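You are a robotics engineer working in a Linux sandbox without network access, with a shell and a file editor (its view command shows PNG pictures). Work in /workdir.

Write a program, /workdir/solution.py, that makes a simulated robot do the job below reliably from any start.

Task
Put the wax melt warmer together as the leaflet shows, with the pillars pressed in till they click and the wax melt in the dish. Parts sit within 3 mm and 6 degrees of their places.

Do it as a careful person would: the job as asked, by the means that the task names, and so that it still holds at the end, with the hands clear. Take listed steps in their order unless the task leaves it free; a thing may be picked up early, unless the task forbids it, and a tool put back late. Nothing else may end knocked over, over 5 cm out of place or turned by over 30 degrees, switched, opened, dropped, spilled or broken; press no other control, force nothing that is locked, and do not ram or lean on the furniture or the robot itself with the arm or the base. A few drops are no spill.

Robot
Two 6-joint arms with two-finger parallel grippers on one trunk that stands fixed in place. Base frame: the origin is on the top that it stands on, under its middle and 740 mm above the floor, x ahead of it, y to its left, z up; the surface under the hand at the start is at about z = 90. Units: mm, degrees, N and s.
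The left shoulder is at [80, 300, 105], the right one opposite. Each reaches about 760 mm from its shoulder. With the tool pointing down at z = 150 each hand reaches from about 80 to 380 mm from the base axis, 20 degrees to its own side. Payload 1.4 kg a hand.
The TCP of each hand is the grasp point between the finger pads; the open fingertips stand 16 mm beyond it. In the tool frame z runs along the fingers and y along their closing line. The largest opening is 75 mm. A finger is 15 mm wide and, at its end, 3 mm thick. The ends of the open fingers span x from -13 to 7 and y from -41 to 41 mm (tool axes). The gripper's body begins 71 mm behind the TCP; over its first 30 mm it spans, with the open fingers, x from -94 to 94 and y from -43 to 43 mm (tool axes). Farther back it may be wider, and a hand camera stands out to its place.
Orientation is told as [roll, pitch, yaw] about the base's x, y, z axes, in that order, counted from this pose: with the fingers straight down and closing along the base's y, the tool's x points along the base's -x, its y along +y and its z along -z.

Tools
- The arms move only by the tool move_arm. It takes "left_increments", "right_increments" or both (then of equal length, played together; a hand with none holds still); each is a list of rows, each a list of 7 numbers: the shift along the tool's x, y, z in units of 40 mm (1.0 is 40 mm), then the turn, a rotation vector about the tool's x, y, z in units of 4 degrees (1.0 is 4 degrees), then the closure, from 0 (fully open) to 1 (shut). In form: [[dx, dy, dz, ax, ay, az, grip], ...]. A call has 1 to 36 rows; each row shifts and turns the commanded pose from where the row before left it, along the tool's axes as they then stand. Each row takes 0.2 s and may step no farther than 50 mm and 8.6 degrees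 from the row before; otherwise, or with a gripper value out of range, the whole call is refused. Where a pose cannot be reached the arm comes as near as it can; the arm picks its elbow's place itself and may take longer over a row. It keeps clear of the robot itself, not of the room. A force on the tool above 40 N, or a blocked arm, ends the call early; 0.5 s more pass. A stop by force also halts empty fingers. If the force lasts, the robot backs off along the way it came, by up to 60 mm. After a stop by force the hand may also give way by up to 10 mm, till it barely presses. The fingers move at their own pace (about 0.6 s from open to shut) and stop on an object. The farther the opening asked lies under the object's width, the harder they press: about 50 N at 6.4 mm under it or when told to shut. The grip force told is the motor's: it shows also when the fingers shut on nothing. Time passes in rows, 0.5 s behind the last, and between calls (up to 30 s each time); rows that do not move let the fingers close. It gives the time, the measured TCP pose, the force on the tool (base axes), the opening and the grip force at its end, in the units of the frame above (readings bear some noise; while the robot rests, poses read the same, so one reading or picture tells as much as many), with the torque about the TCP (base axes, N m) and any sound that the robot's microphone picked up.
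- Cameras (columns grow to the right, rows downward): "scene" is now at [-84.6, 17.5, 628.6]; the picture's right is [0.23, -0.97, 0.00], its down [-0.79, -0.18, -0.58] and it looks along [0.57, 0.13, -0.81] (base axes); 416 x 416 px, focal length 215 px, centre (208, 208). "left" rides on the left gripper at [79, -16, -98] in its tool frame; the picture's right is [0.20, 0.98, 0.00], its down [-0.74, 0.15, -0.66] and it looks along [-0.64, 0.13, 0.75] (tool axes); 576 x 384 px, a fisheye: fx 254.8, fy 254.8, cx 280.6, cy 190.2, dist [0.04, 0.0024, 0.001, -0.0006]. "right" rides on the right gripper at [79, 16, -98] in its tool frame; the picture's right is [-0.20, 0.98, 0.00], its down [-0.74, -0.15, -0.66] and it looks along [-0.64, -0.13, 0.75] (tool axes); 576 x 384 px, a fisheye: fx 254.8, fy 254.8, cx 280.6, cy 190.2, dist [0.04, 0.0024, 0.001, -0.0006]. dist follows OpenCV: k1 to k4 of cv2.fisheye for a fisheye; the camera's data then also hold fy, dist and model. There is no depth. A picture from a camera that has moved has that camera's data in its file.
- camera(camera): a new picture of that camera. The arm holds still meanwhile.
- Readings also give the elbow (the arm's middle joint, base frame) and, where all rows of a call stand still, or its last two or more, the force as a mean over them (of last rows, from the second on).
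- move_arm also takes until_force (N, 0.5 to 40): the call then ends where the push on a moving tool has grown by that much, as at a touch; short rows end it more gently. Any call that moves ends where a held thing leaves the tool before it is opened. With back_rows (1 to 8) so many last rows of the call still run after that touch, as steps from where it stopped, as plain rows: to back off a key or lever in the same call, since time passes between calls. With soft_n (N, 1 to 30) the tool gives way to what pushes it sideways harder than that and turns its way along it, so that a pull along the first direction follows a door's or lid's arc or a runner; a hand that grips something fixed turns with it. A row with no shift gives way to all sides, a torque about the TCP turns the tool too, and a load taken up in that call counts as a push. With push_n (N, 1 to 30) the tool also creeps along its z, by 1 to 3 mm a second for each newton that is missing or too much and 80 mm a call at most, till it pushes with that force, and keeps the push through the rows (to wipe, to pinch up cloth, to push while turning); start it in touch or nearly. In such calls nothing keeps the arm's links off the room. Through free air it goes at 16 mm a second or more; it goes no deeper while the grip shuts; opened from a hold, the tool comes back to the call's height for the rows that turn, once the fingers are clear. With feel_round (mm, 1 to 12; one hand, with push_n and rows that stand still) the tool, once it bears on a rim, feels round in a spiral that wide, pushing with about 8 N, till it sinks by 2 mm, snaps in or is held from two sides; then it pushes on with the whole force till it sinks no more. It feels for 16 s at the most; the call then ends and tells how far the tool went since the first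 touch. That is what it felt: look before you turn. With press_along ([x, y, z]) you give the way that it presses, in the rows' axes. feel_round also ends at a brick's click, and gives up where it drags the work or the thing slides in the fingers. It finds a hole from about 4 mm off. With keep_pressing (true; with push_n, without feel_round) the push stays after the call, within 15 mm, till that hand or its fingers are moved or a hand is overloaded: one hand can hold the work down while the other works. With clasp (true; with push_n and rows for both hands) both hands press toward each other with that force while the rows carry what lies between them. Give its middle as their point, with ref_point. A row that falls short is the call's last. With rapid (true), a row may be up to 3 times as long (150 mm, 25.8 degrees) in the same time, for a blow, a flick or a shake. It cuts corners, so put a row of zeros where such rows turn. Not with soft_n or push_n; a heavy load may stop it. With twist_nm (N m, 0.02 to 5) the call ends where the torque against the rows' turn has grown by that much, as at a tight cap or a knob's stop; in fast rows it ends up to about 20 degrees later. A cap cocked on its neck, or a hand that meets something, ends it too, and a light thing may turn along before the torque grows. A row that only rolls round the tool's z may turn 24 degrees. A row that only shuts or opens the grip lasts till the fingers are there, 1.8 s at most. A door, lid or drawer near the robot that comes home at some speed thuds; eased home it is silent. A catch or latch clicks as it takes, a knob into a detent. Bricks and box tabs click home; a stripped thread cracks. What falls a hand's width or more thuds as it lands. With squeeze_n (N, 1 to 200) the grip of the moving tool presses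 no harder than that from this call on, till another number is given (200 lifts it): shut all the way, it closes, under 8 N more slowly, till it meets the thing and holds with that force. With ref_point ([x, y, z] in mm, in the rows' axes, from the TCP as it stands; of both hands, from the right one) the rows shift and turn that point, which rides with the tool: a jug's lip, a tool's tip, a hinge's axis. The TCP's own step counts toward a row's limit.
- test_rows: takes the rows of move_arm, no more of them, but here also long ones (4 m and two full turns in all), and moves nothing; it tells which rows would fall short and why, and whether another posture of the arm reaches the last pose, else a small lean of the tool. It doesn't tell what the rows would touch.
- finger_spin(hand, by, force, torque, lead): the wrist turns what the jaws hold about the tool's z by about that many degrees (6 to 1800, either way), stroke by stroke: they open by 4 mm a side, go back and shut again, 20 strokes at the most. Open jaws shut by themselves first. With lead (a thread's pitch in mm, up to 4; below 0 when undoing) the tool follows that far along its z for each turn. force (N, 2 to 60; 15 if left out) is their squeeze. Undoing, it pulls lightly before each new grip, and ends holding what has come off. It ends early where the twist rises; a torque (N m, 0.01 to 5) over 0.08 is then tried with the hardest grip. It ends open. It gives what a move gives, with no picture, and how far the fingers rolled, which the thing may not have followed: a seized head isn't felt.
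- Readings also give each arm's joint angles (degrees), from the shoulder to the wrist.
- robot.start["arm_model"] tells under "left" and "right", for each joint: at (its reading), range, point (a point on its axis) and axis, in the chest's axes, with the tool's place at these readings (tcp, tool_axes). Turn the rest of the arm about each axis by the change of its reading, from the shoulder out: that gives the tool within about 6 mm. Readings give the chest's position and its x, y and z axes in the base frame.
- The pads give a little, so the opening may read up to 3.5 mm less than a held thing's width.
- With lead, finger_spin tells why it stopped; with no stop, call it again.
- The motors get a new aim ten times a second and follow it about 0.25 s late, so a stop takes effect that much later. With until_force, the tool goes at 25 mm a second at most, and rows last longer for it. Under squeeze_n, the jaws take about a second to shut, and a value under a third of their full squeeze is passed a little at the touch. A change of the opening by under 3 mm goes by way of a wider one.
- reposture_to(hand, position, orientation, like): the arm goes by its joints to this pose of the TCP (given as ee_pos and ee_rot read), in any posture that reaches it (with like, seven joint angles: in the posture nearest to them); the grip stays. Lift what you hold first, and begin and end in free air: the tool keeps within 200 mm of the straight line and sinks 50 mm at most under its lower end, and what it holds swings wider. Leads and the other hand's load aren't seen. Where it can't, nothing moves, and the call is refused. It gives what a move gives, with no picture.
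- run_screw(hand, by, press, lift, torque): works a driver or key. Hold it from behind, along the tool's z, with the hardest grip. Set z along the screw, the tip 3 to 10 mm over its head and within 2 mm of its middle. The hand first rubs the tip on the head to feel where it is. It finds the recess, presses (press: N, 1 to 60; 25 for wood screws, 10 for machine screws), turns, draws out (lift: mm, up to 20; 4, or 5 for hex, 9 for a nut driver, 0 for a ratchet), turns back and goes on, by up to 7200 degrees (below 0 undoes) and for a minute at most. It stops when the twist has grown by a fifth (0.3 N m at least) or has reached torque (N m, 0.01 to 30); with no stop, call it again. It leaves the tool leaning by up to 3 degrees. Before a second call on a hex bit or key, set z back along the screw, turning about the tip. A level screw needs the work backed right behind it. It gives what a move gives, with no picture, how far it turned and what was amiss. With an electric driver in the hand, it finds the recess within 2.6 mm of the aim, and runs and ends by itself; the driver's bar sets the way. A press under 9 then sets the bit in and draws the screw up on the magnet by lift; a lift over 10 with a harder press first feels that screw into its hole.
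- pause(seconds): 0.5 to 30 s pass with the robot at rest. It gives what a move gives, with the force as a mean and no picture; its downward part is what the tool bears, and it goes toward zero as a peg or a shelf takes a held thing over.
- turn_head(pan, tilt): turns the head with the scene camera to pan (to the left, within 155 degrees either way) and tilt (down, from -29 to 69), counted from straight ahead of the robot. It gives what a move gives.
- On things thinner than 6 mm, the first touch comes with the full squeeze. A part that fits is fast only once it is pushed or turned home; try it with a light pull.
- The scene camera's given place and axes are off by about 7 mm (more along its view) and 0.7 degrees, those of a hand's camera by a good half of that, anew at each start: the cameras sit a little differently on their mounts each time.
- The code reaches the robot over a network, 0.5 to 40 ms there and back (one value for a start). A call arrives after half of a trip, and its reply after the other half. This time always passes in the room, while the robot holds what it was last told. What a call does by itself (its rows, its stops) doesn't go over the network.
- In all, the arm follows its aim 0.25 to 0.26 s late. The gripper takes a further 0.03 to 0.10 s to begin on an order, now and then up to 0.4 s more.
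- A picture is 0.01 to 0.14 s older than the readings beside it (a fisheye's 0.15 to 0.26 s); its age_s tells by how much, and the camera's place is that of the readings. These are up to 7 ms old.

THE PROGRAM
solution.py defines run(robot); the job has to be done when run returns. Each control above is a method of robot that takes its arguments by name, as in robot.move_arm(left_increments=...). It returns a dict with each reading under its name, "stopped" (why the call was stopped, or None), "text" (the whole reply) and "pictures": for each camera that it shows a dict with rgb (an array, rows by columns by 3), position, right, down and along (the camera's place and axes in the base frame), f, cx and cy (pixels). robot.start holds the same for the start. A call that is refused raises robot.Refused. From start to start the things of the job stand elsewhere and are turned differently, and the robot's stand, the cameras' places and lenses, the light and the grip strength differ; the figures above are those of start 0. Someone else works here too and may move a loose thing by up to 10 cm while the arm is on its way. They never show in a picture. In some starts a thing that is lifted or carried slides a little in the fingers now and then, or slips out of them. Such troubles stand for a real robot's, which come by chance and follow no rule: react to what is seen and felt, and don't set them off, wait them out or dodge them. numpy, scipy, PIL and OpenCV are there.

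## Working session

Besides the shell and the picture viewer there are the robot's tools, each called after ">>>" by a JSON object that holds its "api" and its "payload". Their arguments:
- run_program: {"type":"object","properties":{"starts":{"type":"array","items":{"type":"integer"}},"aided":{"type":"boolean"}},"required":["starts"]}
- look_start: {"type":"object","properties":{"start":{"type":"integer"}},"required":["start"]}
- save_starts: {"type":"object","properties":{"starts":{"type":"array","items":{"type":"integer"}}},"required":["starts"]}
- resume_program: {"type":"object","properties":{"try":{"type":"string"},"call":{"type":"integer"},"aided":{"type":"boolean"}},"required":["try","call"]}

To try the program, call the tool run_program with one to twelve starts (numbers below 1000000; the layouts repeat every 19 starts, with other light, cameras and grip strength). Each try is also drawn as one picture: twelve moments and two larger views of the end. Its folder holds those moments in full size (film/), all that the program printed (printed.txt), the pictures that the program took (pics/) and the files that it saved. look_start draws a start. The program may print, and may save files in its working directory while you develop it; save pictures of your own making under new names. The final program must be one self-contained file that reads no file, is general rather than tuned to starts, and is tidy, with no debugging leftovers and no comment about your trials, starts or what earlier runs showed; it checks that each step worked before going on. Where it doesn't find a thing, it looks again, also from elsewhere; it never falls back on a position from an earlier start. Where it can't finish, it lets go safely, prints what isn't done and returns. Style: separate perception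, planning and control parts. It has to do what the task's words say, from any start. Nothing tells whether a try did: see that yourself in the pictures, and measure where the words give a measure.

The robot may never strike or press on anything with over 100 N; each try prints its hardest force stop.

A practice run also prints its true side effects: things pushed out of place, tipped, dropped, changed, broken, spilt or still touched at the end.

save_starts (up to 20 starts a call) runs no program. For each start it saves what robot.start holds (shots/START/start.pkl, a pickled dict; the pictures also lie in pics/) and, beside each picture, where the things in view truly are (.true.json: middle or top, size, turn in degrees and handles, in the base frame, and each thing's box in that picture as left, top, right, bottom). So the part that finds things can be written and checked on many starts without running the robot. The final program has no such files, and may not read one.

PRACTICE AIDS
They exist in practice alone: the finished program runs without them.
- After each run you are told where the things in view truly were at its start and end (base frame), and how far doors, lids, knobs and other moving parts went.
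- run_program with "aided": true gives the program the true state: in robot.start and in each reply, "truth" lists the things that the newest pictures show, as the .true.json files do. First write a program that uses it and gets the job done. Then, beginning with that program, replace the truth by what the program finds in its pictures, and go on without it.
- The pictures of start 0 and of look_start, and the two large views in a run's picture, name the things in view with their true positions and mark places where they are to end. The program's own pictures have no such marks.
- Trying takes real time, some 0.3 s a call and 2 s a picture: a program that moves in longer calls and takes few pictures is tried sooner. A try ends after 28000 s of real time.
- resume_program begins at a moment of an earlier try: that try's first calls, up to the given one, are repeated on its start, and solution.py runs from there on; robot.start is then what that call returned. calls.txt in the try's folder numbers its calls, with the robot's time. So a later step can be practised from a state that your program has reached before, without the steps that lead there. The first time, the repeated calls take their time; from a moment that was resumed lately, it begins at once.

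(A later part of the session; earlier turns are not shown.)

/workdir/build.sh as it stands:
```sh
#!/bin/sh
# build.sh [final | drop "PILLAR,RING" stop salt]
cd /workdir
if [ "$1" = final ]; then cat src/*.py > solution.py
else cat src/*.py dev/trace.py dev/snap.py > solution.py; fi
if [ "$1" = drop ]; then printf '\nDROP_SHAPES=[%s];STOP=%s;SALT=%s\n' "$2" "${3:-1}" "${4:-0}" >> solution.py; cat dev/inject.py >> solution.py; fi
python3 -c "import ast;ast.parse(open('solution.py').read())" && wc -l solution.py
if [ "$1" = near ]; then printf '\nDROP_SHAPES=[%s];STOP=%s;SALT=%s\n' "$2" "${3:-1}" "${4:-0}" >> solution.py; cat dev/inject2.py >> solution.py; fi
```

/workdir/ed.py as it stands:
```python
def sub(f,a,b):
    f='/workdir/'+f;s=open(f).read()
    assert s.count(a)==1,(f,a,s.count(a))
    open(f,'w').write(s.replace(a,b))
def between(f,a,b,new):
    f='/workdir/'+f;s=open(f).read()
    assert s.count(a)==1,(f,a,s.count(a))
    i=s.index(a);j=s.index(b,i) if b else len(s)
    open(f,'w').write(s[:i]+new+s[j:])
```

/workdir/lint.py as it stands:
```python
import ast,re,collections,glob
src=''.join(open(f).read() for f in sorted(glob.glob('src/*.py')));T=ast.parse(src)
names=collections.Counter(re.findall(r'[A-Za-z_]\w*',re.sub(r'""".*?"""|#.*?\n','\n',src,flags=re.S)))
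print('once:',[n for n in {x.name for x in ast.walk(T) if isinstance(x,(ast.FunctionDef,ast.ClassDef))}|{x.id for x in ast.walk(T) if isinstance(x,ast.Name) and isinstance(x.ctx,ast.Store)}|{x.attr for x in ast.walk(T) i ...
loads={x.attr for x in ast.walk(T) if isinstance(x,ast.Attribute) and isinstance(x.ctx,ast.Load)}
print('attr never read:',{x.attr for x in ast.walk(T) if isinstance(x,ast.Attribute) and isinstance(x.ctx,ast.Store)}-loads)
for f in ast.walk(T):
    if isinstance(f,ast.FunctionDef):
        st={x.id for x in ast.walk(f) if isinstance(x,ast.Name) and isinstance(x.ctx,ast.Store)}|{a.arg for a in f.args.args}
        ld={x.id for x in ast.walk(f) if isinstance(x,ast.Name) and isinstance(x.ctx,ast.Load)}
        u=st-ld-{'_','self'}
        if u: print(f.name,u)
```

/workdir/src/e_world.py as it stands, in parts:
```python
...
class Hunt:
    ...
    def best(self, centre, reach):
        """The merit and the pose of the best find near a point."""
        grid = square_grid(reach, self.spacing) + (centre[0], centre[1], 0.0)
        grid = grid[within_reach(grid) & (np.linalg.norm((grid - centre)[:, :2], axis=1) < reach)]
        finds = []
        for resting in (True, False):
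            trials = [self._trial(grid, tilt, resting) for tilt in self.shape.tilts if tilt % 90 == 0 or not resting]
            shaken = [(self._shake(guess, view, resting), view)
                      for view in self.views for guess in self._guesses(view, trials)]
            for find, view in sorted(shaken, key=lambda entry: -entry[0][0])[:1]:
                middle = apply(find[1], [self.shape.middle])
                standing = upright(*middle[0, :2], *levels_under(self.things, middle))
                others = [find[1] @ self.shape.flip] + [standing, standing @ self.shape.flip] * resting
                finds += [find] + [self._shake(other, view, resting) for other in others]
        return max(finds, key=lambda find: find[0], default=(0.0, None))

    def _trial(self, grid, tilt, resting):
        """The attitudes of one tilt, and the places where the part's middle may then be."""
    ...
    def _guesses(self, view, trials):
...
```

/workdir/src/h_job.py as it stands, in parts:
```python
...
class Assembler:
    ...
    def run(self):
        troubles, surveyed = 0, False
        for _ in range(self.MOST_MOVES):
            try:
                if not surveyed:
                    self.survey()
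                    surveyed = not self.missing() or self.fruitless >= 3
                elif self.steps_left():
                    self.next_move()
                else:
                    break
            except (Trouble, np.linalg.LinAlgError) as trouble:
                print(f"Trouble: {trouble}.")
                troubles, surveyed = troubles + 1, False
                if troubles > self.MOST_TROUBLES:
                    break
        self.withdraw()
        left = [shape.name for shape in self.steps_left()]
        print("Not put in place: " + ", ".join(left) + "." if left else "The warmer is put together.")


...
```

```bash
cd /workdir && for d in runs/03[2-4]_*; do printf "%s:%s " ${d#runs/} $(grep -c "snap\|click" $d/dev.txt); done; echo; grep -h -o "'heard': '[^']*'" runs/03[1-4]_*/dev.txt | sort | uniq -c; grep -h "pause" runs/03[1-4]_*/dev.txt | sed 's/#[0-9]* //' | sort | uniq -c; sed -n 1,150p src/a_geometry.py; sed -n 80,168p src/d_calibration.py
```

```text
032_start298:3 032_start309:3 032_start310:3 032_start311:3 032_start312:3 032_start313:3 032_start314:3 032_start315:3 032_start316:3 032_start317:3 032_start318:3 032_start319:3 033_start320:3 033_start321:3 033_start322:3 033_start323:3 033_start324:3 033_start325:3 033_start326:3 033_start327:3 033_start328:3 033_start329:3 033_start330:3 033_start331:3 034_start259:3 034_start327:3 034_start332:3 034_start333:3 034_start334:3 034_start335:3 034_start336:3 034_start337:3 034_start338:3 034_start339:3 034_start340:3 034_start341:3 
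    139 'heard': 'snap'
      1 'heard': 'thud'
      2 pause snap
"""Assembles the wax melt warmer: tealight, three pillars, ring, dish, wax melt.

Lengths are in mm and angles in degrees; poses are 4x4 matrices. The table top is z = 0.
The file runs from geometry over perception and planning to control and the job itself.
"""
import copy
import itertools
from contextlib import suppress
from dataclasses import dataclass
from types import SimpleNamespace
from typing import NamedTuple

import cv2
import numpy as np
from scipy.linalg import block_diag
from scipy.spatial.transform import Rotation


# ======================================================================================
# Geometry
# ======================================================================================

def pose(position=(0.0, 0.0, 0.0), rotation=None):
    matrix = np.eye(4)
    matrix[:3, 3] = position
    if rotation is not None:
        matrix[:3, :3] = rotation
    return matrix


def turn(axis, angle):
    """Rotation matrix about the x (0), y (1) or z (2) axis."""
    c, s = np.cos(np.radians(angle)), np.sin(np.radians(angle))
    i, j = (axis + 1) % 3, (axis + 2) % 3
    matrix = np.eye(3)
    matrix[i, i], matrix[i, j], matrix[j, i], matrix[j, j] = c, -s, s, c
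    return matrix


def upright(x, y, z=0.0, yaw=0.0):
    return pose((x, y, z), turn(2, yaw))


def inverse(matrix):
    return pose(-matrix[:3, :3].T @ matrix[:3, 3], matrix[:3, :3].T)


def apply(matrix, points):
    return np.asarray(points, float) @ matrix[:3, :3].T + matrix[:3, 3]


def step_pose(step):
    """Pose of a step given as a shift and a rotation vector."""
    return pose(step[:3], cv2.Rodrigues(np.radians(np.asarray(step[3:], float)))[0])


def step_between(start, end):
    """The shift and rotation vector, in the axes of start, that lead to end."""
    change = inverse(start) @ end
    return np.r_[change[:3, 3], Rotation.from_matrix(change[:3, :3]).as_rotvec(degrees=True)]


def adjoint(matrix):
    """Carries small steps from a pose's own axes into the frame that the pose is given in."""
    carry = np.zeros((6, 6))
    carry[:3, :3] = carry[3:, 3:] = matrix[:3, :3]
    carry[:3, 3:] = np.radians(np.cross(matrix[:3, 3], matrix[:3, :3].T).T)
    return carry


def shifted(matrix, shift):
    return pose(matrix[:3, 3] + shift, matrix[:3, :3])


def raised(matrix, height):
    return shifted(matrix, (0.0, 0.0, height))


def backed(tool, distance):
    return shifted(tool, -distance * tool[:3, 2])


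def unit(vectors):
    vectors = np.asarray(vectors, float)
    return vectors / (np.linalg.norm(vectors, axis=-1, keepdims=True) + 1e-12)


def bearing(vector):
    return float(np.degrees(np.arctan2(vector[1], vector[0])))


def direction(angle):
    angle = np.radians(angle)
    return np.stack([np.cos(angle), np.sin(angle), np.zeros_like(angle)], -1)


def wrap(angle, period=360.0):
    return (angle + period / 2) % period - period / 2


def square_grid(reach, spacing):
    line = np.arange(-int(reach / spacing), int(reach / spacing) + 1) * spacing
    return np.stack(np.meshgrid(line, line, 0.0), -1).reshape(-1, 3)


def tilt_of(matrix):
    return float(np.degrees(np.arccos(np.clip(matrix[2, 2], -1, 1))))


def is_lying(matrix):
    return 45.0 < tilt_of(matrix) < 135.0


def spun_like(matrix, other):
    """A pose turned about its own z axis to lie as near as it can to another one."""
    change = matrix[:3, :3].T @ other[:3, :3]
    return matrix @ upright(0, 0, 0, bearing((change[0, 0] + change[1, 1], change[1, 0] - change[0, 1])))


def squaring(line, normal):
    """The least rotation that makes a line square to a normal."""
    angle = np.arcsin(np.clip(line @ normal, -1, 1))
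    return cv2.Rodrigues(angle * unit(np.cross(normal, line)))[0]


class Solid:
    """A convex body, bounded by planes: a point is inside where normal . point <= offset."""

    def __init__(self, normals, offsets):
        length = np.linalg.norm(np.asarray(normals, float), axis=1)
        self.normals = np.asarray(normals, float) / length[:, None]
        self.offsets = np.asarray(offsets, float) / length

    @classmethod
    def box(cls, low, high):
        return cls(np.r_[np.eye(3), -np.eye(3)], np.r_[high, np.negative(low)])

    @classmethod
    def cylinder(cls, radius, bottom, top):
        sides = 20 if radius > 20 else 10
        normals = np.r_[direction(np.arange(sides) * 360.0 / sides), [[0, 0, 1], [0, 0, -1]]]
        return cls(normals, np.r_[np.full(sides, radius), top, -bottom])

    def placed(self, where):
        normals = self.normals @ where[:3, :3].T
        return Solid(normals, self.offsets + normals @ where[:3, 3])

    def distance(self, points):
        """A lower bound of the points' distance from the body, negative inside it."""
        return (points @ self.normals.T - self.offsets).max(-1)
        return np.array([0.0, upper + fore, fore, hand, swing, 0.0])

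    def _bend(self, joints):
        return self.values[self.OFFSETS] + self.values[self.SAG] * self._levers(joints)

    def tool(self, joints):
        """Where the tool truly is at these told joint angles."""
        return self.footing @ forward(self.side, joints + self._bend(joints))

    def joints(self, tool):
        """The told joint angles at which the tool is truly at this pose."""
        true = joints_for(self.side, inverse(self.footing) @ tool)
        return true - self._bend(true - self._bend(true))

    def place(self, view):
        """The camera's pose, its slopes over the unknowns, and its scatter from picture to picture."""
        tool, points, axes = arm_chain(self.side, view.joints + self._bend(view.joints))
        camera = tool @ self.mount
        carry = adjoint(inverse(camera))
        turns = carry @ np.c_[np.radians(np.cross(points, axes)), axes].T
        slopes = np.c_[carry @ adjoint(pose(shoulder(self.side))), turns, turns * self._levers(view.joints), np.eye(6)]
        return self.footing @ camera, slopes, (turns * self.PLAY ** 2) @ turns.T + self.NOISE


class Calibration:
    """A robust least-squares estimate of the cameras' errors and the things' spots from all sightings."""

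    FINGER_NOISE = np.diag(np.array([0.4, 0.4, 0.8, 0.2, 0.2, 0.2]) ** 2)

    def __init__(self, cameras):
        self.sightings, self.columns, self.covariance = [], {}, np.zeros((0, 0))
        for camera in cameras:
            self._enrol(camera)

    def _enrol(self, unknowns):
        first = len(self.covariance)
        self.columns[unknowns] = slice(first, first + len(unknowns.spread))
        self.covariance = block_diag(self.covariance, np.diag(unknowns.spread ** 2))

    def _predict(self, view, spot):
        """A spot's pose in the camera's frame, its slopes over all unknowns, and its scatter.

        With no spot it is the pose of the camera's own hand.
        """
        slopes = np.zeros((6, len(self.covariance)))
        if spot is None:
            seen = inverse(view.camera.mount)
            slopes[:, self.columns[view.camera]][:, ArmModel.MOUNT] = -adjoint(inverse(seen))
            return seen, slopes, self.FINGER_NOISE
        camera, camera_slopes, scatter = view.camera.place(view)
        seen = inverse(camera) @ spot.pose
        carry = adjoint(inverse(seen))
        slopes[:, self.columns[view.camera]] = -carry @ camera_slopes
        if spot in self.columns:
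            slopes[:, self.columns[spot]] = np.eye(6)
        return seen, slopes, carry @ scatter @ carry.T

    def expect(self, view, spot):
        """Where a spot should be seen in the camera's frame, and the covariance of that."""
        seen, slopes, scatter = self._predict(view, spot)
        if spot is not None and spot not in self.columns:
            scatter = scatter + np.diag(spot.spread ** 2)
        return seen, slopes @ self.covariance @ slopes.T + scatter

    def add(self, view, spot, fit):
        if spot is not None and spot not in self.columns:
            self._enrol(spot)
        stamp = SimpleNamespace(camera=view.camera, joints=view.joints, told_pose=view.told_pose)
        self.sightings.append((stamp, spot, fit.pose, fit.own_step, 3.0 * fit.own_covariance))
        for newest in (self.sightings[-1], None):
            self._improve(newest)

    def _improve(self, trusted):
        values = np.concatenate([unknowns.values for unknowns in self.columns])
        normal = np.diag(np.concatenate([unknowns.spread for unknowns in self.columns]) ** -2)
        pull = normal @ values
        for sighting in self.sightings:
            view, spot, fitted, step, covariance = sighting
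            seen, slopes, scatter = self._predict(view, spot)
            error = step_between(fitted, seen) - step
            weight = np.linalg.inv(covariance + scatter)
            if sighting is not trusted:
                weight = weight / (1.0 + error @ weight @ error / 15.0)
            normal += slopes.T @ weight @ slopes
            pull += slopes.T @ weight @ error
        self.covariance = np.linalg.inv(normal)
        values -= self.covariance @ pull
        for unknowns, columns in self.columns.items():
            unknowns.values = values[columns]
```

```bash
cd /workdir && cp -r src old/src_034 && python3 - <<'E'
exec(open('/workdir/ed.py').read())
sub('src/h_job.py','except (Trouble, np.linalg.LinAlgError) as trouble:','except (Trouble, ValueError, IndexError) as trouble:')
import numpy as np;print(issubclass(np.linalg.LinAlgError,ValueError))
E
./build.sh final && python3 -m pyflakes solution.py 2>/dev/null; awk 'length>120' solution.py | wc -l
echo "--- file access / debug / trial words:"; grep -n -i -E "open\(|pickle|imwrite|imread|truth|debug|trace|TODO|start [0-9]|trial|earlier|practice|print\(" solution.py; echo "--- comments:"; grep -n "^\s*#" solution.py | grep -v "===="
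```

```text
True
2601 solution.py
0
--- file access / debug / trial words:
1140:            trials = [self._trial(grid, tilt, resting) for tilt in self.shape.tilts if tilt % 90 == 0 or not resting]
1142:                      for view in self.views for guess in self._guesses(view, trials)]
1150:    def _trial(self, grid, tilt, resting):
1166:    def _guesses(self, view, trials):
1168:        for attitudes, middles in trials:
1327:        return [where for _, where in sorted(tried, key=lambda trial: -trial[0])[:5]]
1470:        start = self._slide(view, edges_at, expected, np.clip(3 * np.sqrt(covariance[:3, :3].trace()), 6.0, 60.0))
2591:                print(f"Trouble: {trouble}.")
2597:        print("Not put in place: " + ", ".join(left) + "." if left else "The warmer is put together.")
--- comments:
20:# Geometry
197:# The arms: kinematics and the shape of a hand
288:# Perception: pictures, the outlines of the parts, and fitting the one to the other
292:# Weights of red, green, blue and warmth (red beyond blue) that give a value which is higher outside
293:# an edge than inside it. The last number is 1 where it may be either way round.
560:            # Blur lets the bright side of an edge spread a little; the fit allows for that.
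580:        # What the picture says without the expectation: a step from the fitted pose, and its covariance.
586:# Perception: the shapes of the things. Each frame has its origin under the thing's middle.
822:    # The dark ovals of its print: across and up the sheet, and the two half widths.
856:# Perception: learning from the pictures how far the robot's readings are off
1024:# Perception: what stands where
1533:# Planning: grips, postures and routes
1830:# Planning: which arm moves which part where
1978:    # For each generation: how widely it varies, how many of the best breed, and how many young each one has.
2036:# Control: one arm, moved in true poses
2164:# The job
2171:    # The stations of a survey: an arm, the azimuth of its lookout, and the camera that takes a picture.
2187:    # ---- Looking ----
2275:    # ---- Moving ----
2340:    # ---- Taking ----
2415:    # ---- Setting ----
2528:    # ---- The whole job ----
```

```bash
cd /workdir && python3 - <<'E'
exec(open('/workdir/ed.py').read())
f='src/e_world.py'
sub(f,'trials = [self._trial(grid, tilt, resting) for tilt in self.shape.tilts if tilt % 90 == 0 or not resting]','options = [self._options(grid, tilt, resting) for tilt in self.shape.tilts if tilt % 90 == 0 or not resting]')
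sub(f,'self._guesses(view, trials)]','self._guesses(view, options)]')
sub(f,'def _trial(self','def _options(self')
sub(f,'def _guesses(self, view, trials)','def _guesses(self, view, options)')
sub(f,'middles in trials:','middles in options:')
sub(f,'key=lambda trial: -trial[0]','key=lambda entry: -entry[0]')
E
./build.sh final; awk 'length>120' solution.py; grep -n -i "trial" solution.py; python3 lint.py | head -2; python3 -c "
import importlib.util as u;s=u.spec_from_file_location('s','solution.py');m=u.module_from_spec(s);s.loader.exec_module(m);print(m.run)"; rm -rf __pycache__; cp solution.py old/final_035.py; md5sum solution.py
```

```text
2601 solution.py
once: []
attr never read: set()
<function run at 0x7f291640b560>
870353a0affd6a771b63085d23686eee  solution.py
```

>>> {"api": "run_program", "payload": {"starts": [1000,1001,1002,1003,1004,1005,1006,1007,1008,1009,1010,1011]}}

```text
start 1000: the program ran to its end; ended at 299 s after 250 calls; force stops 0; side effects: none; picture: runs/035_start1000/film.png
truly, at the start (base frame, mm): slate base middle [308.0, 307.0, 11.0], turned -79.0 degrees; tealight middle [340.0, 156.0, 8.0], turned 37.0 degrees; dish ring middle [219.0, 97.0, 5.0], turned 22.0 degrees; melt dish middle [301.0, -53.0, 16.0], turned -88.0 degrees; brass pillar middle [562.0, 342.0, 60.0], turned -128.0 degrees; brass pillar middle [534.0, 307.0, 60.0], turned -128.0 degrees; brass pillar middle [506.0, 272.0, 60.0], turned -128.0 degrees; second window handle middle [555.0, -193.0, 487.0], turned to 0.0 degrees (shut 0.0, open 90.0)
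truly, at the end (base frame, mm): slate base middle [308.0, 307.0, 11.0], turned -79.0 degrees; tealight middle [307.0, 307.0, 25.0], turned 66.0 degrees; dish ring middle [308.0, 307.0, 105.0], turned 41.0 degrees; melt dish middle [308.0, 308.0, 114.0], turned -31.0 degrees; wax melt middle [307.0, 308.0, 123.0], turned 73.0 degrees; brass pillar middle [280.0, 340.0, 60.0], turned -123.0 degrees; brass pillar middle [293.0, 267.0, 60.0], turned -122.0 degrees
truly, parts that move: second window handle turns from 0 (shut) to 90 (open) degrees: 0 at the start, 0 to 0 on the way, 0 at the end
The warmer is put together.

start 1001: the program ran to its end; ended at 300 s after 236 calls; force stops 0; side effects: none; picture: runs/035_start1001/film.png
truly, at the start (base frame, mm): slate base middle [271.0, 321.0, 11.0], turned -147.0 degrees; tealight middle [284.0, 81.0, 8.0], turned -176.0 degrees; dish ring middle [116.0, 86.0, 5.0], turned -145.0 degrees; melt dish middle [338.0, 6.0, 16.0], turned -63.0 degrees; wax melt middle [402.0, 372.0, 10.0], turned 66.0 degrees; brass pillar middle [475.0, 346.0, 60.0], turned -119.0 degrees; brass pillar middle [454.0, 306.0, 60.0], turned -119.0 degrees; brass pillar middle [432.0, 267.0, 60.0], turned -119.0 degrees; pillar rack middle [454.0, 306.0, 11.0], turned -119.0 degrees; warmer leaflet middle [640.0, 258.0, 133.0], turned -134.0 degrees; second window handle middle [555.0, -263.0, 487.0], turned to 0.0 degrees (shut 0.0, open 90.0)
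truly, at the end (base frame, mm): slate base middle [271.0, 321.0, 11.0], turned -147.0 degrees; tealight middle [270.0, 321.0, 25.0], turned -125.0 degrees; dish ring middle [271.0, 321.0, 105.0], turned -27.0 degrees; melt dish middle [272.0, 322.0, 114.0], turned -10.0 degrees; wax melt middle [271.0, 321.0, 123.0], turned 15.0 degrees; brass pillar middle [228.0, 319.0, 60.0], turned -88.0 degrees; brass pillar middle [294.0, 285.0, 60.0], turned -108.0 degrees; second window handle middle [555.0, -263.0, 487.0], turned to 0.0 degrees (shut 0.0, open 90.0); pillar rack middle [454.0, 306.0, 11.0], turned -119.0 degrees
truly, parts that move: second window handle turns from 0 (shut) to 90 (open) degrees: 0 at the start, 0 to 0 on the way, 0 at the end
The warmer is put together.

start 1002: the program ran to its end; ended at 331 s after 263 calls; force stops 0; side effects: none; picture: runs/035_start1002/film.png
truly, at the start (base frame, mm): slate base middle [504.0, 475.0, 11.0], turned 48.0 degrees; tealight middle [341.0, 378.0, 8.0], turned -16.0 degrees; dish ring middle [295.0, 99.0, 5.0], turned -58.0 degrees; melt dish middle [420.0, -15.0, 16.0], turned 6.0 degrees; wax melt middle [354.0, 240.0, 10.0], turned -155.0 degrees; brass pillar middle [464.0, 359.0, 60.0], turned -142.0 degrees; brass pillar middle [429.0, 331.0, 60.0], turned -142.0 degrees; brass pillar middle [394.0, 303.0, 60.0], turned -142.0 degrees; pillar rack middle [429.0, 331.0, 11.0], turned -142.0 degrees; warmer leaflet middle [628.0, 229.0, 133.0], turned -137.0 degrees; second window handle middle [555.0, -193.0, 487.0], turned to 0.0 degrees (shut 0.0, open 90.0)
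truly, at the end (base frame, mm): slate base middle [504.0, 475.0, 11.0], turned 48.0 degrees; tealight middle [505.0, 475.0, 25.0], turned -40.0 degrees; dish ring middle [505.0, 475.0, 105.0], turned 48.0 degrees; melt dish middle [505.0, 475.0, 114.0], turned 70.0 degrees; wax melt middle [505.0, 475.0, 123.0], turned -120.0 degrees; brass pillar middle [495.0, 433.0, 60.0], turned -133.0 degrees; brass pillar middle [473.0, 504.0, 60.0], turned -136.0 degrees; brass pillar middle [545.0, 488.0, 60.0], turned -121.0 degrees; pillar rack middle [429.0, 331.0, 11.0], turned -142.0 degrees; second window handle middle [555.0, -193.0, 487.0], turned to 0.0 degrees (shut 0.0, open 90.0)
truly, parts that move: second window handle turns from 0 (shut) to 90 (open) degrees: 0 at the start, 0 to 0 on the way, 0 at the end
The warmer is put together.

start 1003: the program ran to its end; ended at 433 s after 311 calls; force stops 0; side effects: none; picture: runs/035_start1003/film.png
truly, at the start (base frame, mm): slate base middle [261.0, -1.0, 11.0], turned 164.0 degrees; tealight middle [369.0, 437.0, 8.0], turned 49.0 degrees; dish ring middle [346.0, 165.0, 5.0], turned -23.0 degrees; melt dish middle [138.0, 196.0, 16.0], turned 81.0 degrees; wax melt middle [453.0, 345.0, 10.0], turned -24.0 degrees; brass pillar middle [521.0, 309.0, 60.0], turned -114.0 degrees; brass pillar middle [503.0, 268.0, 60.0], turned -114.0 degrees; brass pillar middle [484.0, 227.0, 60.0], turned -114.0 degrees; pillar rack middle [503.0, 268.0, 11.0], turned -114.0 degrees; warmer leaflet middle [632.0, 118.0, 133.0], turned -135.0 degrees; second window handle middle [520.0, -228.0, 487.0], turned to 0.0 degrees (shut 0.0, open 90.0)
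truly, at the end (base frame, mm): slate base middle [262.0, -1.0, 11.0], turned 164.0 degrees; dish ring middle [262.0, -1.0, 105.0], turned -76.0 degrees; melt dish middle [262.0, 0.0, 114.0], turned -20.0 degrees; wax melt middle [262.0, 0.0, 123.0], turned -88.0 degrees; brass pillar middle [232.0, 30.0, 60.0], turned -174.0 degrees; brass pillar middle [250.0, -42.0, 60.0], turned -166.0 degrees; pillar rack middle [503.0, 268.0, 11.0], turned -114.0 degrees; second window handle middle [520.0, -228.0, 487.0], turned to 0.0 degrees (shut 0.0, open 90.0); warmer leaflet middle [632.0, 118.0, 133.0], turned -135.0 degrees
truly, parts that move: second window handle turns from 0 (shut) to 90 (open) degrees: 0 at the start, 0 to 0 on the way, 0 at the end
Trouble: the right arm does not get there.
The warmer is put together.

start 1004: the program ran to its end; ended at 448 s after 307 calls; force stops 0; side effects: none; picture: runs/035_start1004/film.png
truly, at the start (base frame, mm): slate base middle [325.0, 163.0, 11.0], turned 159.0 degrees; tealight middle [600.0, 328.0, 8.0], turned 161.0 degrees; dish ring middle [156.0, 2.0, 5.0], turned 52.0 degrees; melt dish middle [311.0, -28.0, 16.0], turned -137.0 degrees; wax melt middle [443.0, 294.0, 10.0], turned 89.0 degrees; brass pillar middle [562.0, 224.0, 60.0], turned -131.0 degrees; brass pillar middle [532.0, 190.0, 60.0], turned -131.0 degrees; brass pillar middle [503.0, 156.0, 60.0], turned -131.0 degrees; pillar rack middle [532.0, 190.0, 11.0], turned -131.0 degrees; warmer leaflet middle [718.0, 129.0, 133.0], turned -134.0 degrees; second window handle middle [555.0, -263.0, 487.0], turned to 0.0 degrees (shut 0.0, open 90.0)
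truly, at the end (base frame, mm): slate base middle [326.0, 164.0, 11.0], turned 158.0 degrees; tealight middle [325.0, 164.0, 25.0], turned 130.0 degrees; dish ring middle [326.0, 164.0, 105.0], turned 158.0 degrees; melt dish middle [326.0, 164.0, 114.0], turned -112.0 degrees; wax melt middle [325.0, 164.0, 123.0], turned 61.0 degrees; brass pillar middle [299.0, 198.0, 60.0], turned -147.0 degrees; brass pillar middle [310.0, 124.0, 60.0], turned -154.0 degrees
truly, parts that move: second window handle turns from 0 (shut) to 90 (open) degrees: 0 at the start, 0 to 0 on the way, 0 at the end
Trouble: the dish ring slipped out of the fingers.
The warmer is put together.

start 1005: the program ran to its end; ended at 323 s after 246 calls; force stops 0; side effects: none; picture: runs/035_start1005/film.png
truly, at the start (base frame, mm): slate base middle [169.0, -97.0, 11.0], turned -110.0 degrees; tealight middle [175.0, 115.0, 8.0], turned -33.0 degrees; dish ring middle [421.0, -81.0, 5.0], turned 125.0 degrees; melt dish middle [342.0, -269.0, 16.0], turned 119.0 degrees; wax melt middle [264.0, 174.0, 10.0], turned 145.0 degrees; brass pillar middle [372.0, 224.0, 60.0], turned -87.0 degrees; brass pillar middle [375.0, 179.0, 60.0], turned -87.0 degrees; brass pillar middle [377.0, 134.0, 60.0], turned -87.0 degrees; warmer leaflet middle [551.0, 236.0, 133.0], turned -92.0 degrees; pillar rack middle [375.0, 179.0, 11.0], turned -87.0 degrees
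truly, at the end (base frame, mm): slate base middle [169.0, -97.0, 11.0], turned -110.0 degrees; tealight middle [170.0, -97.0, 25.0], turned -51.0 degrees; dish ring middle [169.0, -97.0, 105.0], turned 131.0 degrees; melt dish middle [169.0, -96.0, 114.0], turned 172.0 degrees; wax melt middle [169.0, -98.0, 123.0], turned 139.0 degrees; brass pillar middle [210.0, -111.0, 60.0], turned -159.0 degrees; brass pillar middle [137.0, -125.0, 60.0], turned -162.0 degrees; brass pillar middle [162.0, -55.0, 60.0], turned -134.0 degrees
The warmer is put together.

start 1006: the program ran to its end; ended at 874 s after 518 calls; force stops 0; side effects: none; picture: runs/035_start1006/film.png
truly, at the start (base frame, mm): slate base middle [380.0, 177.0, 11.0], turned -125.0 degrees; tealight middle [216.0, 420.0, 8.0], turned 179.0 degrees; dish ring middle [183.0, 182.0, 5.0], turned -133.0 degrees; melt dish middle [234.0, 13.0, 16.0], turned 28.0 degrees; wax melt middle [257.0, 349.0, 10.0], turned -45.0 degrees; brass pillar middle [501.0, 344.0, 60.0], turned -144.0 degrees; brass pillar middle [465.0, 317.0, 60.0], turned -144.0 degrees; pillar rack middle [501.0, 344.0, 11.0], turned -144.0 degrees
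truly, at the end (base frame, mm): slate base middle [376.0, 173.0, 11.0], turned -126.0 degrees; tealight middle [375.0, 173.0, 25.0], turned 121.0 degrees; dish ring middle [376.0, 173.0, 105.0], turned -126.0 degrees; melt dish middle [376.0, 174.0, 114.0], turned 68.0 degrees; wax melt middle [377.0, 174.0, 123.0], turned -111.0 degrees; brass pillar middle [337.0, 156.0, 60.0], turned -175.0 degrees; brass pillar middle [381.0, 216.0, 60.0], turned 179.0 degrees; brass pillar middle [411.0, 148.0, 60.0], turned 81.0 degrees; pillar rack middle [504.0, 345.0, 11.0], turned -144.0 degrees; second window handle middle [555.0, -193.0, 487.0], turned to 0.0 degrees (shut 0.0, open 90.0)
truly, parts that move: second window handle turns from 0 (shut) to 90 (open) degrees: 0 at the start, 0 to 0 on the way, 0 at the end
Trouble: the brass pillar slipped out of the fingers.
Trouble: the brass pillar slipped out of the fingers.
Trouble: the dish ring slipped out of the fingers.
Trouble: the dish ring slipped out of the fingers.
The warmer is put together.

start 1007: the program ran to its end; ended at 350 s after 250 calls; force stops 0; side effects: none; picture: runs/035_start1007/film.png
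truly, at the start (base frame, mm): slate base middle [151.0, 174.0, 11.0], turned -15.0 degrees; tealight middle [440.0, 365.0, 8.0], turned 94.0 degrees; dish ring middle [289.0, 40.0, 5.0], turned -89.0 degrees; melt dish middle [500.0, -48.0, 16.0], turned 100.0 degrees; wax melt middle [337.0, 184.0, 10.0], turned 149.0 degrees; brass pillar middle [501.0, 282.0, 60.0], turned -105.0 degrees; brass pillar middle [489.0, 238.0, 60.0], turned -105.0 degrees; brass pillar middle [478.0, 195.0, 60.0], turned -105.0 degrees; pillar rack middle [489.0, 238.0, 11.0], turned -105.0 degrees; warmer leaflet middle [672.0, 183.0, 133.0], turned -135.0 degrees; second window handle middle [555.0, -263.0, 487.0], turned to 0.0 degrees (shut 0.0, open 90.0)
truly, at the end (base frame, mm): slate base middle [151.0, 174.0, 11.0], turned -15.0 degrees; dish ring middle [152.0, 174.0, 105.0], turned -135.0 degrees; melt dish middle [152.0, 174.0, 114.0], turned -150.0 degrees; wax melt middle [152.0, 173.0, 123.0], turned 146.0 degrees; brass pillar middle [163.0, 215.0, 60.0], turned -100.0 degrees; brass pillar middle [110.0, 163.0, 60.0], turned -126.0 degrees; second window handle middle [555.0, -263.0, 487.0], turned to 0.0 degrees (shut 0.0, open 90.0)
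truly, parts that move: second window handle turns from 0 (shut) to 90 (open) degrees: 0 at the start, 0 to 0 on the way, 0 at the end
The warmer is put together.

start 1008: the program ran to its end; ended at 329 s after 251 calls; force stops 0; side effects: none; picture: runs/035_start1008/film.png
truly, at the start (base frame, mm): slate base middle [207.0, 450.0, 11.0], turned -92.0 degrees; tealight middle [312.0, 339.0, 8.0], turned -91.0 degrees; dish ring middle [257.0, 147.0, 5.0], turned 153.0 degrees; melt dish middle [158.0, -30.0, 16.0], turned 49.0 degrees; wax melt middle [476.0, 384.0, 10.0], turned 151.0 degrees; brass pillar middle [423.0, 332.0, 60.0], turned -134.0 degrees; brass pillar middle [392.0, 300.0, 60.0], turned -134.0 degrees; brass pillar middle [361.0, 267.0, 60.0], turned -134.0 degrees; pillar rack middle [392.0, 300.0, 11.0], turned -134.0 degrees; warmer leaflet middle [635.0, 183.0, 133.0], turned -149.0 degrees
truly, at the end (base frame, mm): slate base middle [206.0, 449.0, 11.0], turned -92.0 degrees; tealight middle [207.0, 449.0, 25.0], turned 4.0 degrees; dish ring middle [207.0, 449.0, 105.0], turned -92.0 degrees; melt dish middle [207.0, 450.0, 114.0], turned 164.0 degrees; wax melt middle [206.0, 449.0, 123.0], turned -177.0 degrees; brass pillar middle [183.0, 413.0, 60.0], turned -85.0 degrees; brass pillar middle [186.0, 487.0, 60.0], turned -111.0 degrees; pillar rack middle [392.0, 300.0, 11.0], turned -134.0 degrees; warmer leaflet middle [635.0, 183.0, 133.0], turned -149.0 degrees
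truly, parts that move: second window handle turns from 0 (shut) to 90 (open) degrees: 0 at the start, 0 to 0 on the way, 0 at the end
The warmer is put together.

start 1009: the program ran to its end; ended at 295 s after 236 calls; force stops 0; side effects: none; picture: runs/035_start1009/film.png
truly, at the start (base frame, mm): slate base middle [311.0, 166.0, 11.0], turned -61.0 degrees; tealight middle [337.0, 357.0, 8.0], turned -148.0 degrees; dish ring middle [177.0, 44.0, 5.0], turned 76.0 degrees; melt dish middle [412.0, -20.0, 16.0], turned -37.0 degrees; wax melt middle [252.0, 405.0, 10.0], turned -4.0 degrees; brass pillar middle [480.0, 308.0, 60.0], turned -130.0 degrees; brass pillar middle [451.0, 273.0, 60.0], turned -130.0 degrees; brass pillar middle [423.0, 239.0, 60.0], turned -130.0 degrees; second window handle middle [555.0, -263.0, 487.0], turned to 0.0 degrees (shut 0.0, open 90.0); pillar rack middle [451.0, 273.0, 11.0], turned -130.0 degrees
truly, at the end (base frame, mm): slate base middle [311.0, 166.0, 11.0], turned -61.0 degrees; tealight middle [311.0, 167.0, 25.0], turned 172.0 degrees; dish ring middle [311.0, 166.0, 105.0], turned 59.0 degrees; melt dish middle [310.0, 166.0, 114.0], turned -8.0 degrees; wax melt middle [311.0, 167.0, 123.0], turned -62.0 degrees; brass pillar middle [274.0, 188.0, 60.0], turned -158.0 degrees; brass pillar middle [310.0, 123.0, 60.0], turned -161.0 degrees; brass pillar middle [348.0, 187.0, 60.0], turned -142.0 degrees; second window handle middle [555.0, -263.0, 487.0], turned to 0.0 degrees (shut 0.0, open 90.0)
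truly, parts that move: second window handle turns from 0 (shut) to 90 (open) degrees: 0 at the start, 0 to 0 on the way, 0 at the end
The warmer is put together.

start 1010: the program ran to its end; ended at 336 s after 274 calls; force stops 0; side effects: none; picture: runs/035_start1010/film.png
truly, at the start (base frame, mm): slate base middle [348.0, 259.0, 11.0], turned -125.0 degrees; tealight middle [630.0, 414.0, 8.0], turned -39.0 degrees; dish ring middle [198.0, 110.0, 5.0], turned -105.0 degrees; melt dish middle [318.0, -79.0, 16.0], turned 165.0 degrees; wax melt middle [427.0, -35.0, 10.0], turned -83.0 degrees; brass pillar middle [500.0, 400.0, 60.0], turned -131.0 degrees; brass pillar middle [471.0, 366.0, 60.0], turned -131.0 degrees; brass pillar middle [442.0, 331.0, 60.0], turned -131.0 degrees; pillar rack middle [471.0, 366.0, 11.0], turned -131.0 degrees; second window handle middle [590.0, -228.0, 487.0], turned to 0.0 degrees (shut 0.0, open 90.0)
truly, at the end (base frame, mm): slate base middle [348.0, 259.0, 11.0], turned -125.0 degrees; tealight middle [348.0, 258.0, 25.0], turned -74.0 degrees; dish ring middle [348.0, 259.0, 105.0], turned -5.0 degrees; melt dish middle [348.0, 259.0, 114.0], turned -147.0 degrees; wax melt middle [348.0, 259.0, 123.0], turned -49.0 degrees; brass pillar middle [309.0, 241.0, 60.0], turned -158.0 degrees; brass pillar middle [352.0, 301.0, 60.0], turned -155.0 degrees; pillar rack middle [471.0, 366.0, 11.0], turned -131.0 degrees
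truly, parts that move: second window handle turns from 0 (shut) to 90 (open) degrees: 0 at the start, 0 to 0 on the way, 0 at the end
The warmer is put together.

start 1011: the program ran to its end; ended at 285 s after 229 calls; force stops 0; side effects: none; picture: runs/035_start1011/film.png
truly, at the start (base frame, mm): slate base middle [239.0, 226.0, 11.0], turned -123.0 degrees; tealight middle [246.0, 367.0, 8.0], turned -132.0 degrees; dish ring middle [150.0, 38.0, 5.0], turned 54.0 degrees; melt dish middle [395.0, 47.0, 16.0], turned 35.0 degrees; wax melt middle [467.0, 151.0, 10.0], turned -97.0 degrees; brass pillar middle [471.0, 282.0, 60.0], turned -159.0 degrees; brass pillar middle [429.0, 266.0, 60.0], turned -159.0 degrees; brass pillar middle [387.0, 250.0, 60.0], turned -159.0 degrees; pillar rack middle [429.0, 266.0, 11.0], turned -159.0 degrees; warmer leaflet middle [701.0, 136.0, 133.0], turned -136.0 degrees
truly, at the end (base frame, mm): slate base middle [238.0, 226.0, 11.0], turned -123.0 degrees; tealight middle [239.0, 227.0, 25.0], turned -178.0 degrees; dish ring middle [239.0, 226.0, 105.0], turned 117.0 degrees; melt dish middle [239.0, 227.0, 114.0], turned 50.0 degrees; wax melt middle [238.0, 227.0, 123.0], turned -100.0 degrees; brass pillar middle [200.0, 207.0, 60.0], turned -148.0 degrees; brass pillar middle [241.0, 269.0, 60.0], turned -134.0 degrees; brass pillar middle [275.0, 203.0, 60.0], turned 168.0 degrees; second window handle middle [555.0, -263.0, 487.0], turned to 0.0 degrees (shut 0.0, open 90.0); pillar rack middle [429.0, 266.0, 11.0], turned -159.0 degrees
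truly, parts that move: second window handle turns from 0 (shut) to 90 (open) degrees: 0 at the start, 0 to 0 on the way, 0 at the end
The warmer is put together.
```

View /workdir/runs/035_start1006/film.png

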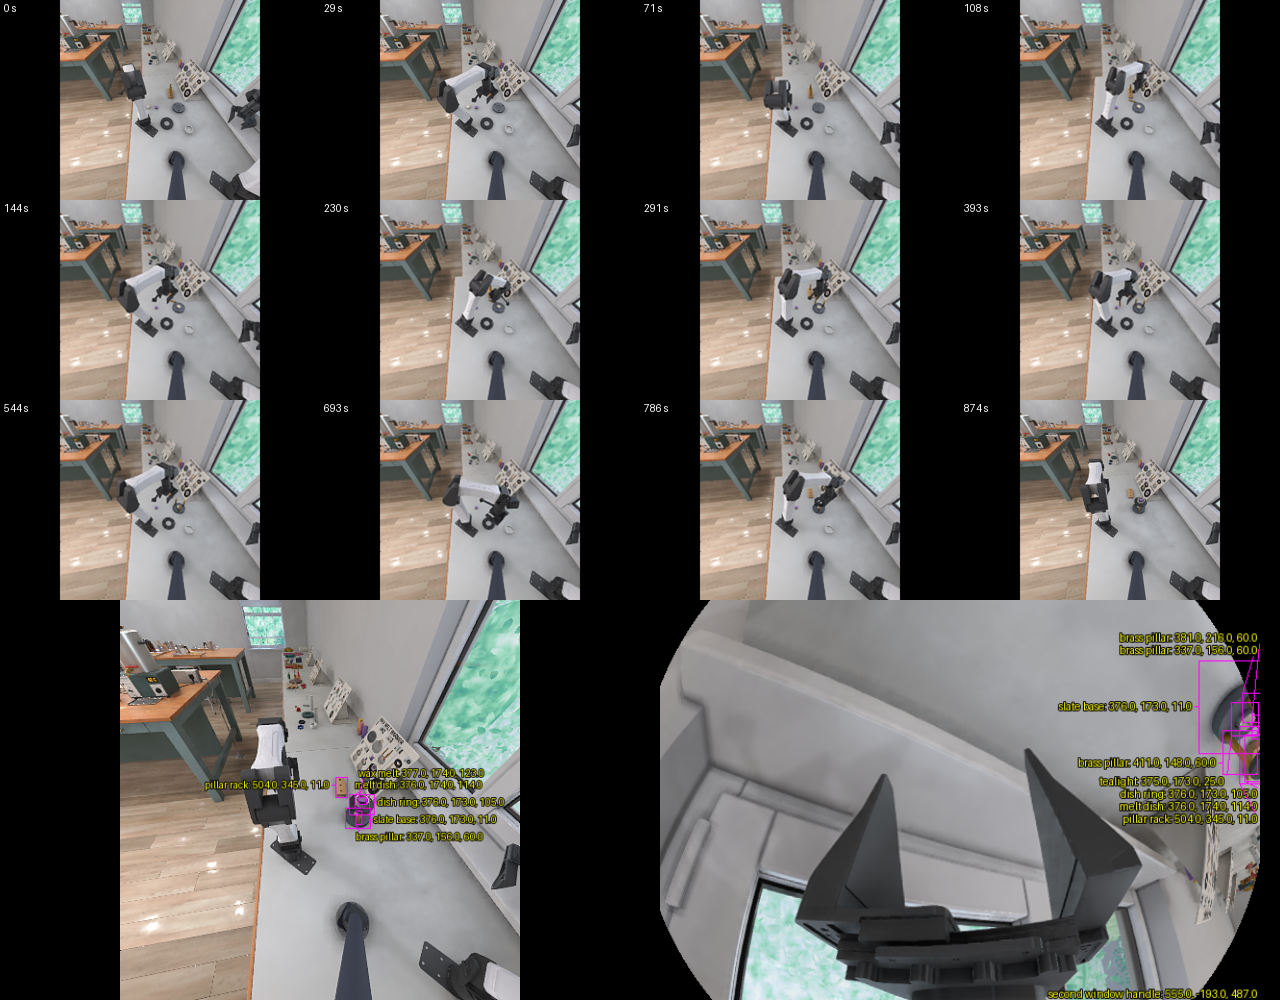

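```bash
cd /workdir && ls runs/035_start1003 runs/035_start1003/film; ls runs/035_start1003/pics | tail -8; ls runs/035_start1007/pics | tail -6; grep -n -i "heard\|snap\|thud" runs/035_start1006/calls.txt | head; head -5 runs/035_start1006/calls.txt
```

```text
runs/035_start1003:
calls.txt
film
film.png
pics
printed.txt
solution.py

runs/035_start1003/film:
00_0s.png
01_25s.png
02_37s.png
03_84s.png
04_106s.png
05_138s.png
06_164s.png
07_204s.png
08_261s.png
09_305s.png
10_357s.png
11_433s.png
333_left.json
333_left.png
336_left.json
336_left.png
340_left.json
340_left.png
345_left.json
345_left.png
273_left.json
273_left.png
277_left.json
277_left.png
281_left.json
281_left.png
1 1.6 s move_arm
2 2.6 s move_arm
3 5.4 s move_arm
4 10.3 s move_arm
5 11.3 s pause
```

```bash
cd /workdir && export OMP_NUM_THREADS=1 && cat > t69.py <<'E'
import glob,cv2,numpy as np,sys,json,re
T=[]
for d in sorted(glob.glob(f'runs/{sys.argv[1]}_*')):
    P=sorted(glob.glob(d+'/pics/*.png'),key=lambda p:int(re.findall(r'/(\d+)_',p)[-1]))
    P=[p for p in P if 'scene' not in p]
    im=cv2.imread(P[-1])[0:260,150:430]
    im=cv2.resize(im,None,fx=1.2,fy=1.2);cv2.putText(im,d[-4:],(3,16),0,.6,(0,0,255),2);T.append(im)
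T+=[T[0]*0]*(-len(T)%4)
cv2.imwrite('v/sv.png',np.vstack([np.hstack(T[i:i+4]) for i in range(0,len(T),4)]))
E
rm -f v/sv.png; python3 t69.py 035
```

```text
(no output)
```

View /workdir/v/sv.png

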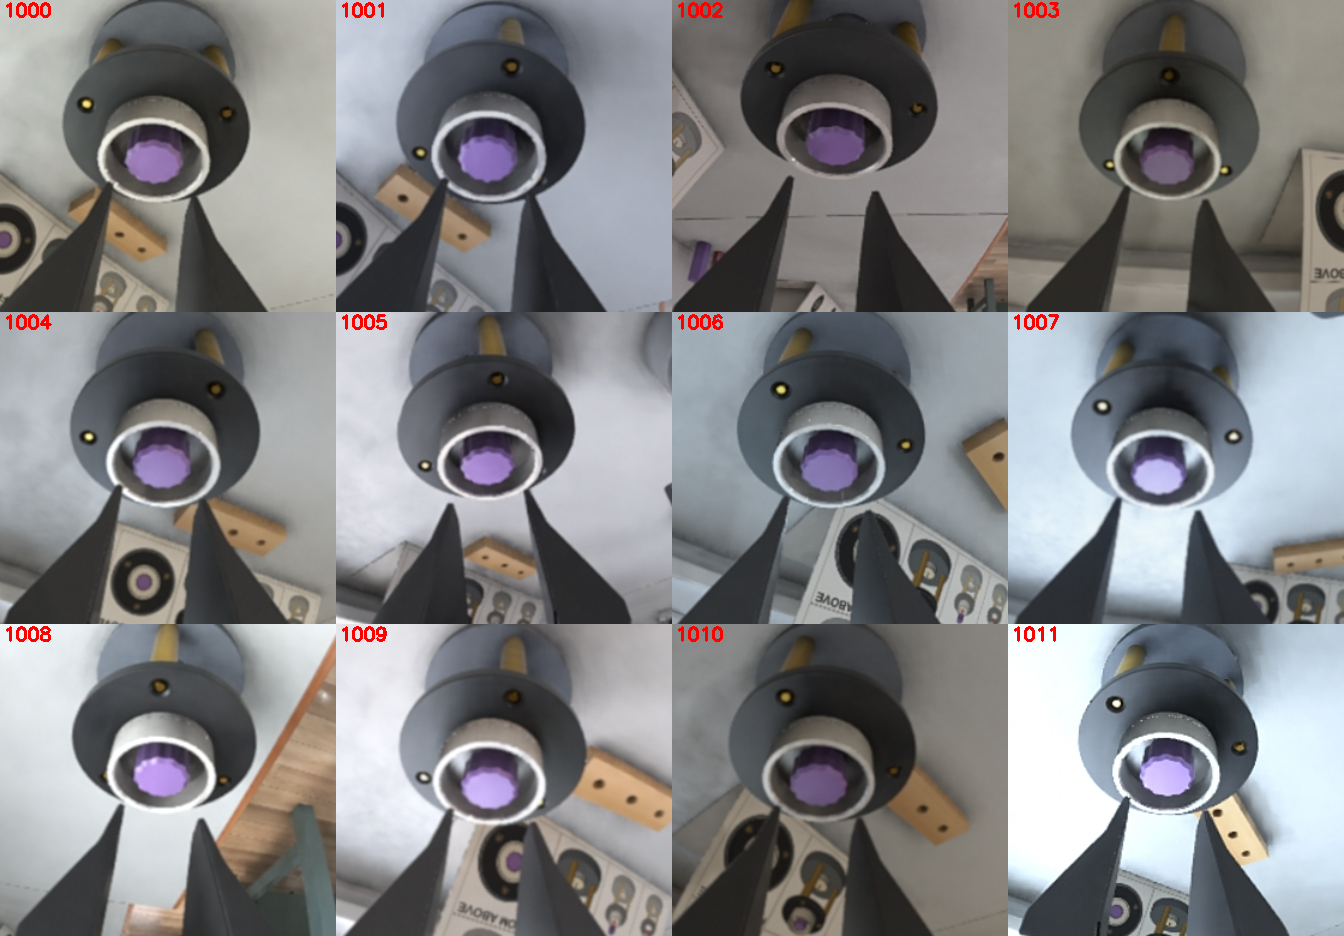

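```bash
cd /workdir && export OMP_NUM_THREADS=1 && cat > t70.py <<'E'
import glob,cv2,numpy as np,sys,json,re
T=[]
for d in sorted(glob.glob(f'runs/{sys.argv[1]}_*')):
    t=open(d+'/printed.txt').read()
    P=sorted(glob.glob(d+'/pics/*.png'),key=lambda p:int(re.findall(r'/(\d+)_',p)[-1]))
    P=[p for p in P if 'scene' not in p]
    # base centre is where the last picture looks; pick the last view in which the tealight's cream top shows on dark slate
    best=None
    for p in P[12:]:
        im=cv2.imread(p).astype(np.float32);g=cv2.GaussianBlur(im,(0,0),1.5);L=g.mean(2);lv=np.percentile(L,70)
        m=((g[...,2]-g[...,0]>0.03*L)&(L>0.85*lv)&(g[...,2]-g[...,0]<0.3*L)).astype(np.uint8);m=cv2.morphologyEx(m,cv2.MORPH_OPEN,np.ones((9,9)))
        n,lab,st,c=cv2.connectedComponentsWithStats(m)
        for k in range(1,n):
            x,y,w,h,a=st[k]
            if 900<a<5000 and 0.7<w/h<1.5 and a>0.65*w*h and 150<c[k][0]<430 and y>8:
                ring=cv2.dilate((lab==k).astype(np.uint8),np.ones((21,21)))&(1-cv2.dilate((lab==k).astype(np.uint8),np.ones((9,9))))
                if (L[ring>0]<0.8*lv).mean()>0.8: best=(p,c[k])
    p,c=best or (P[len(P)//2],(288,130));x0=int(np.clip(c[0]-140,0,296));y0=int(np.clip(c[1]-100,0,124))
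    im=cv2.resize(cv2.imread(p)[y0:y0+260,x0:x0+280],None,fx=1.2,fy=1.2);cv2.putText(im,d[-4:]+' '+p.split('/')[-1][:-4],(3,16),0,.6,(0,0,255),2);T.append(im)
T+=[T[0]*0]*(-len(T)%4)
cv2.imwrite('v/sv.png',np.vstack([np.hstack(T[i:i+4]) for i in range(0,len(T),4)]))
E
rm -f v/sv.png; python3 t70.py 035
```

```text
(no output)
```

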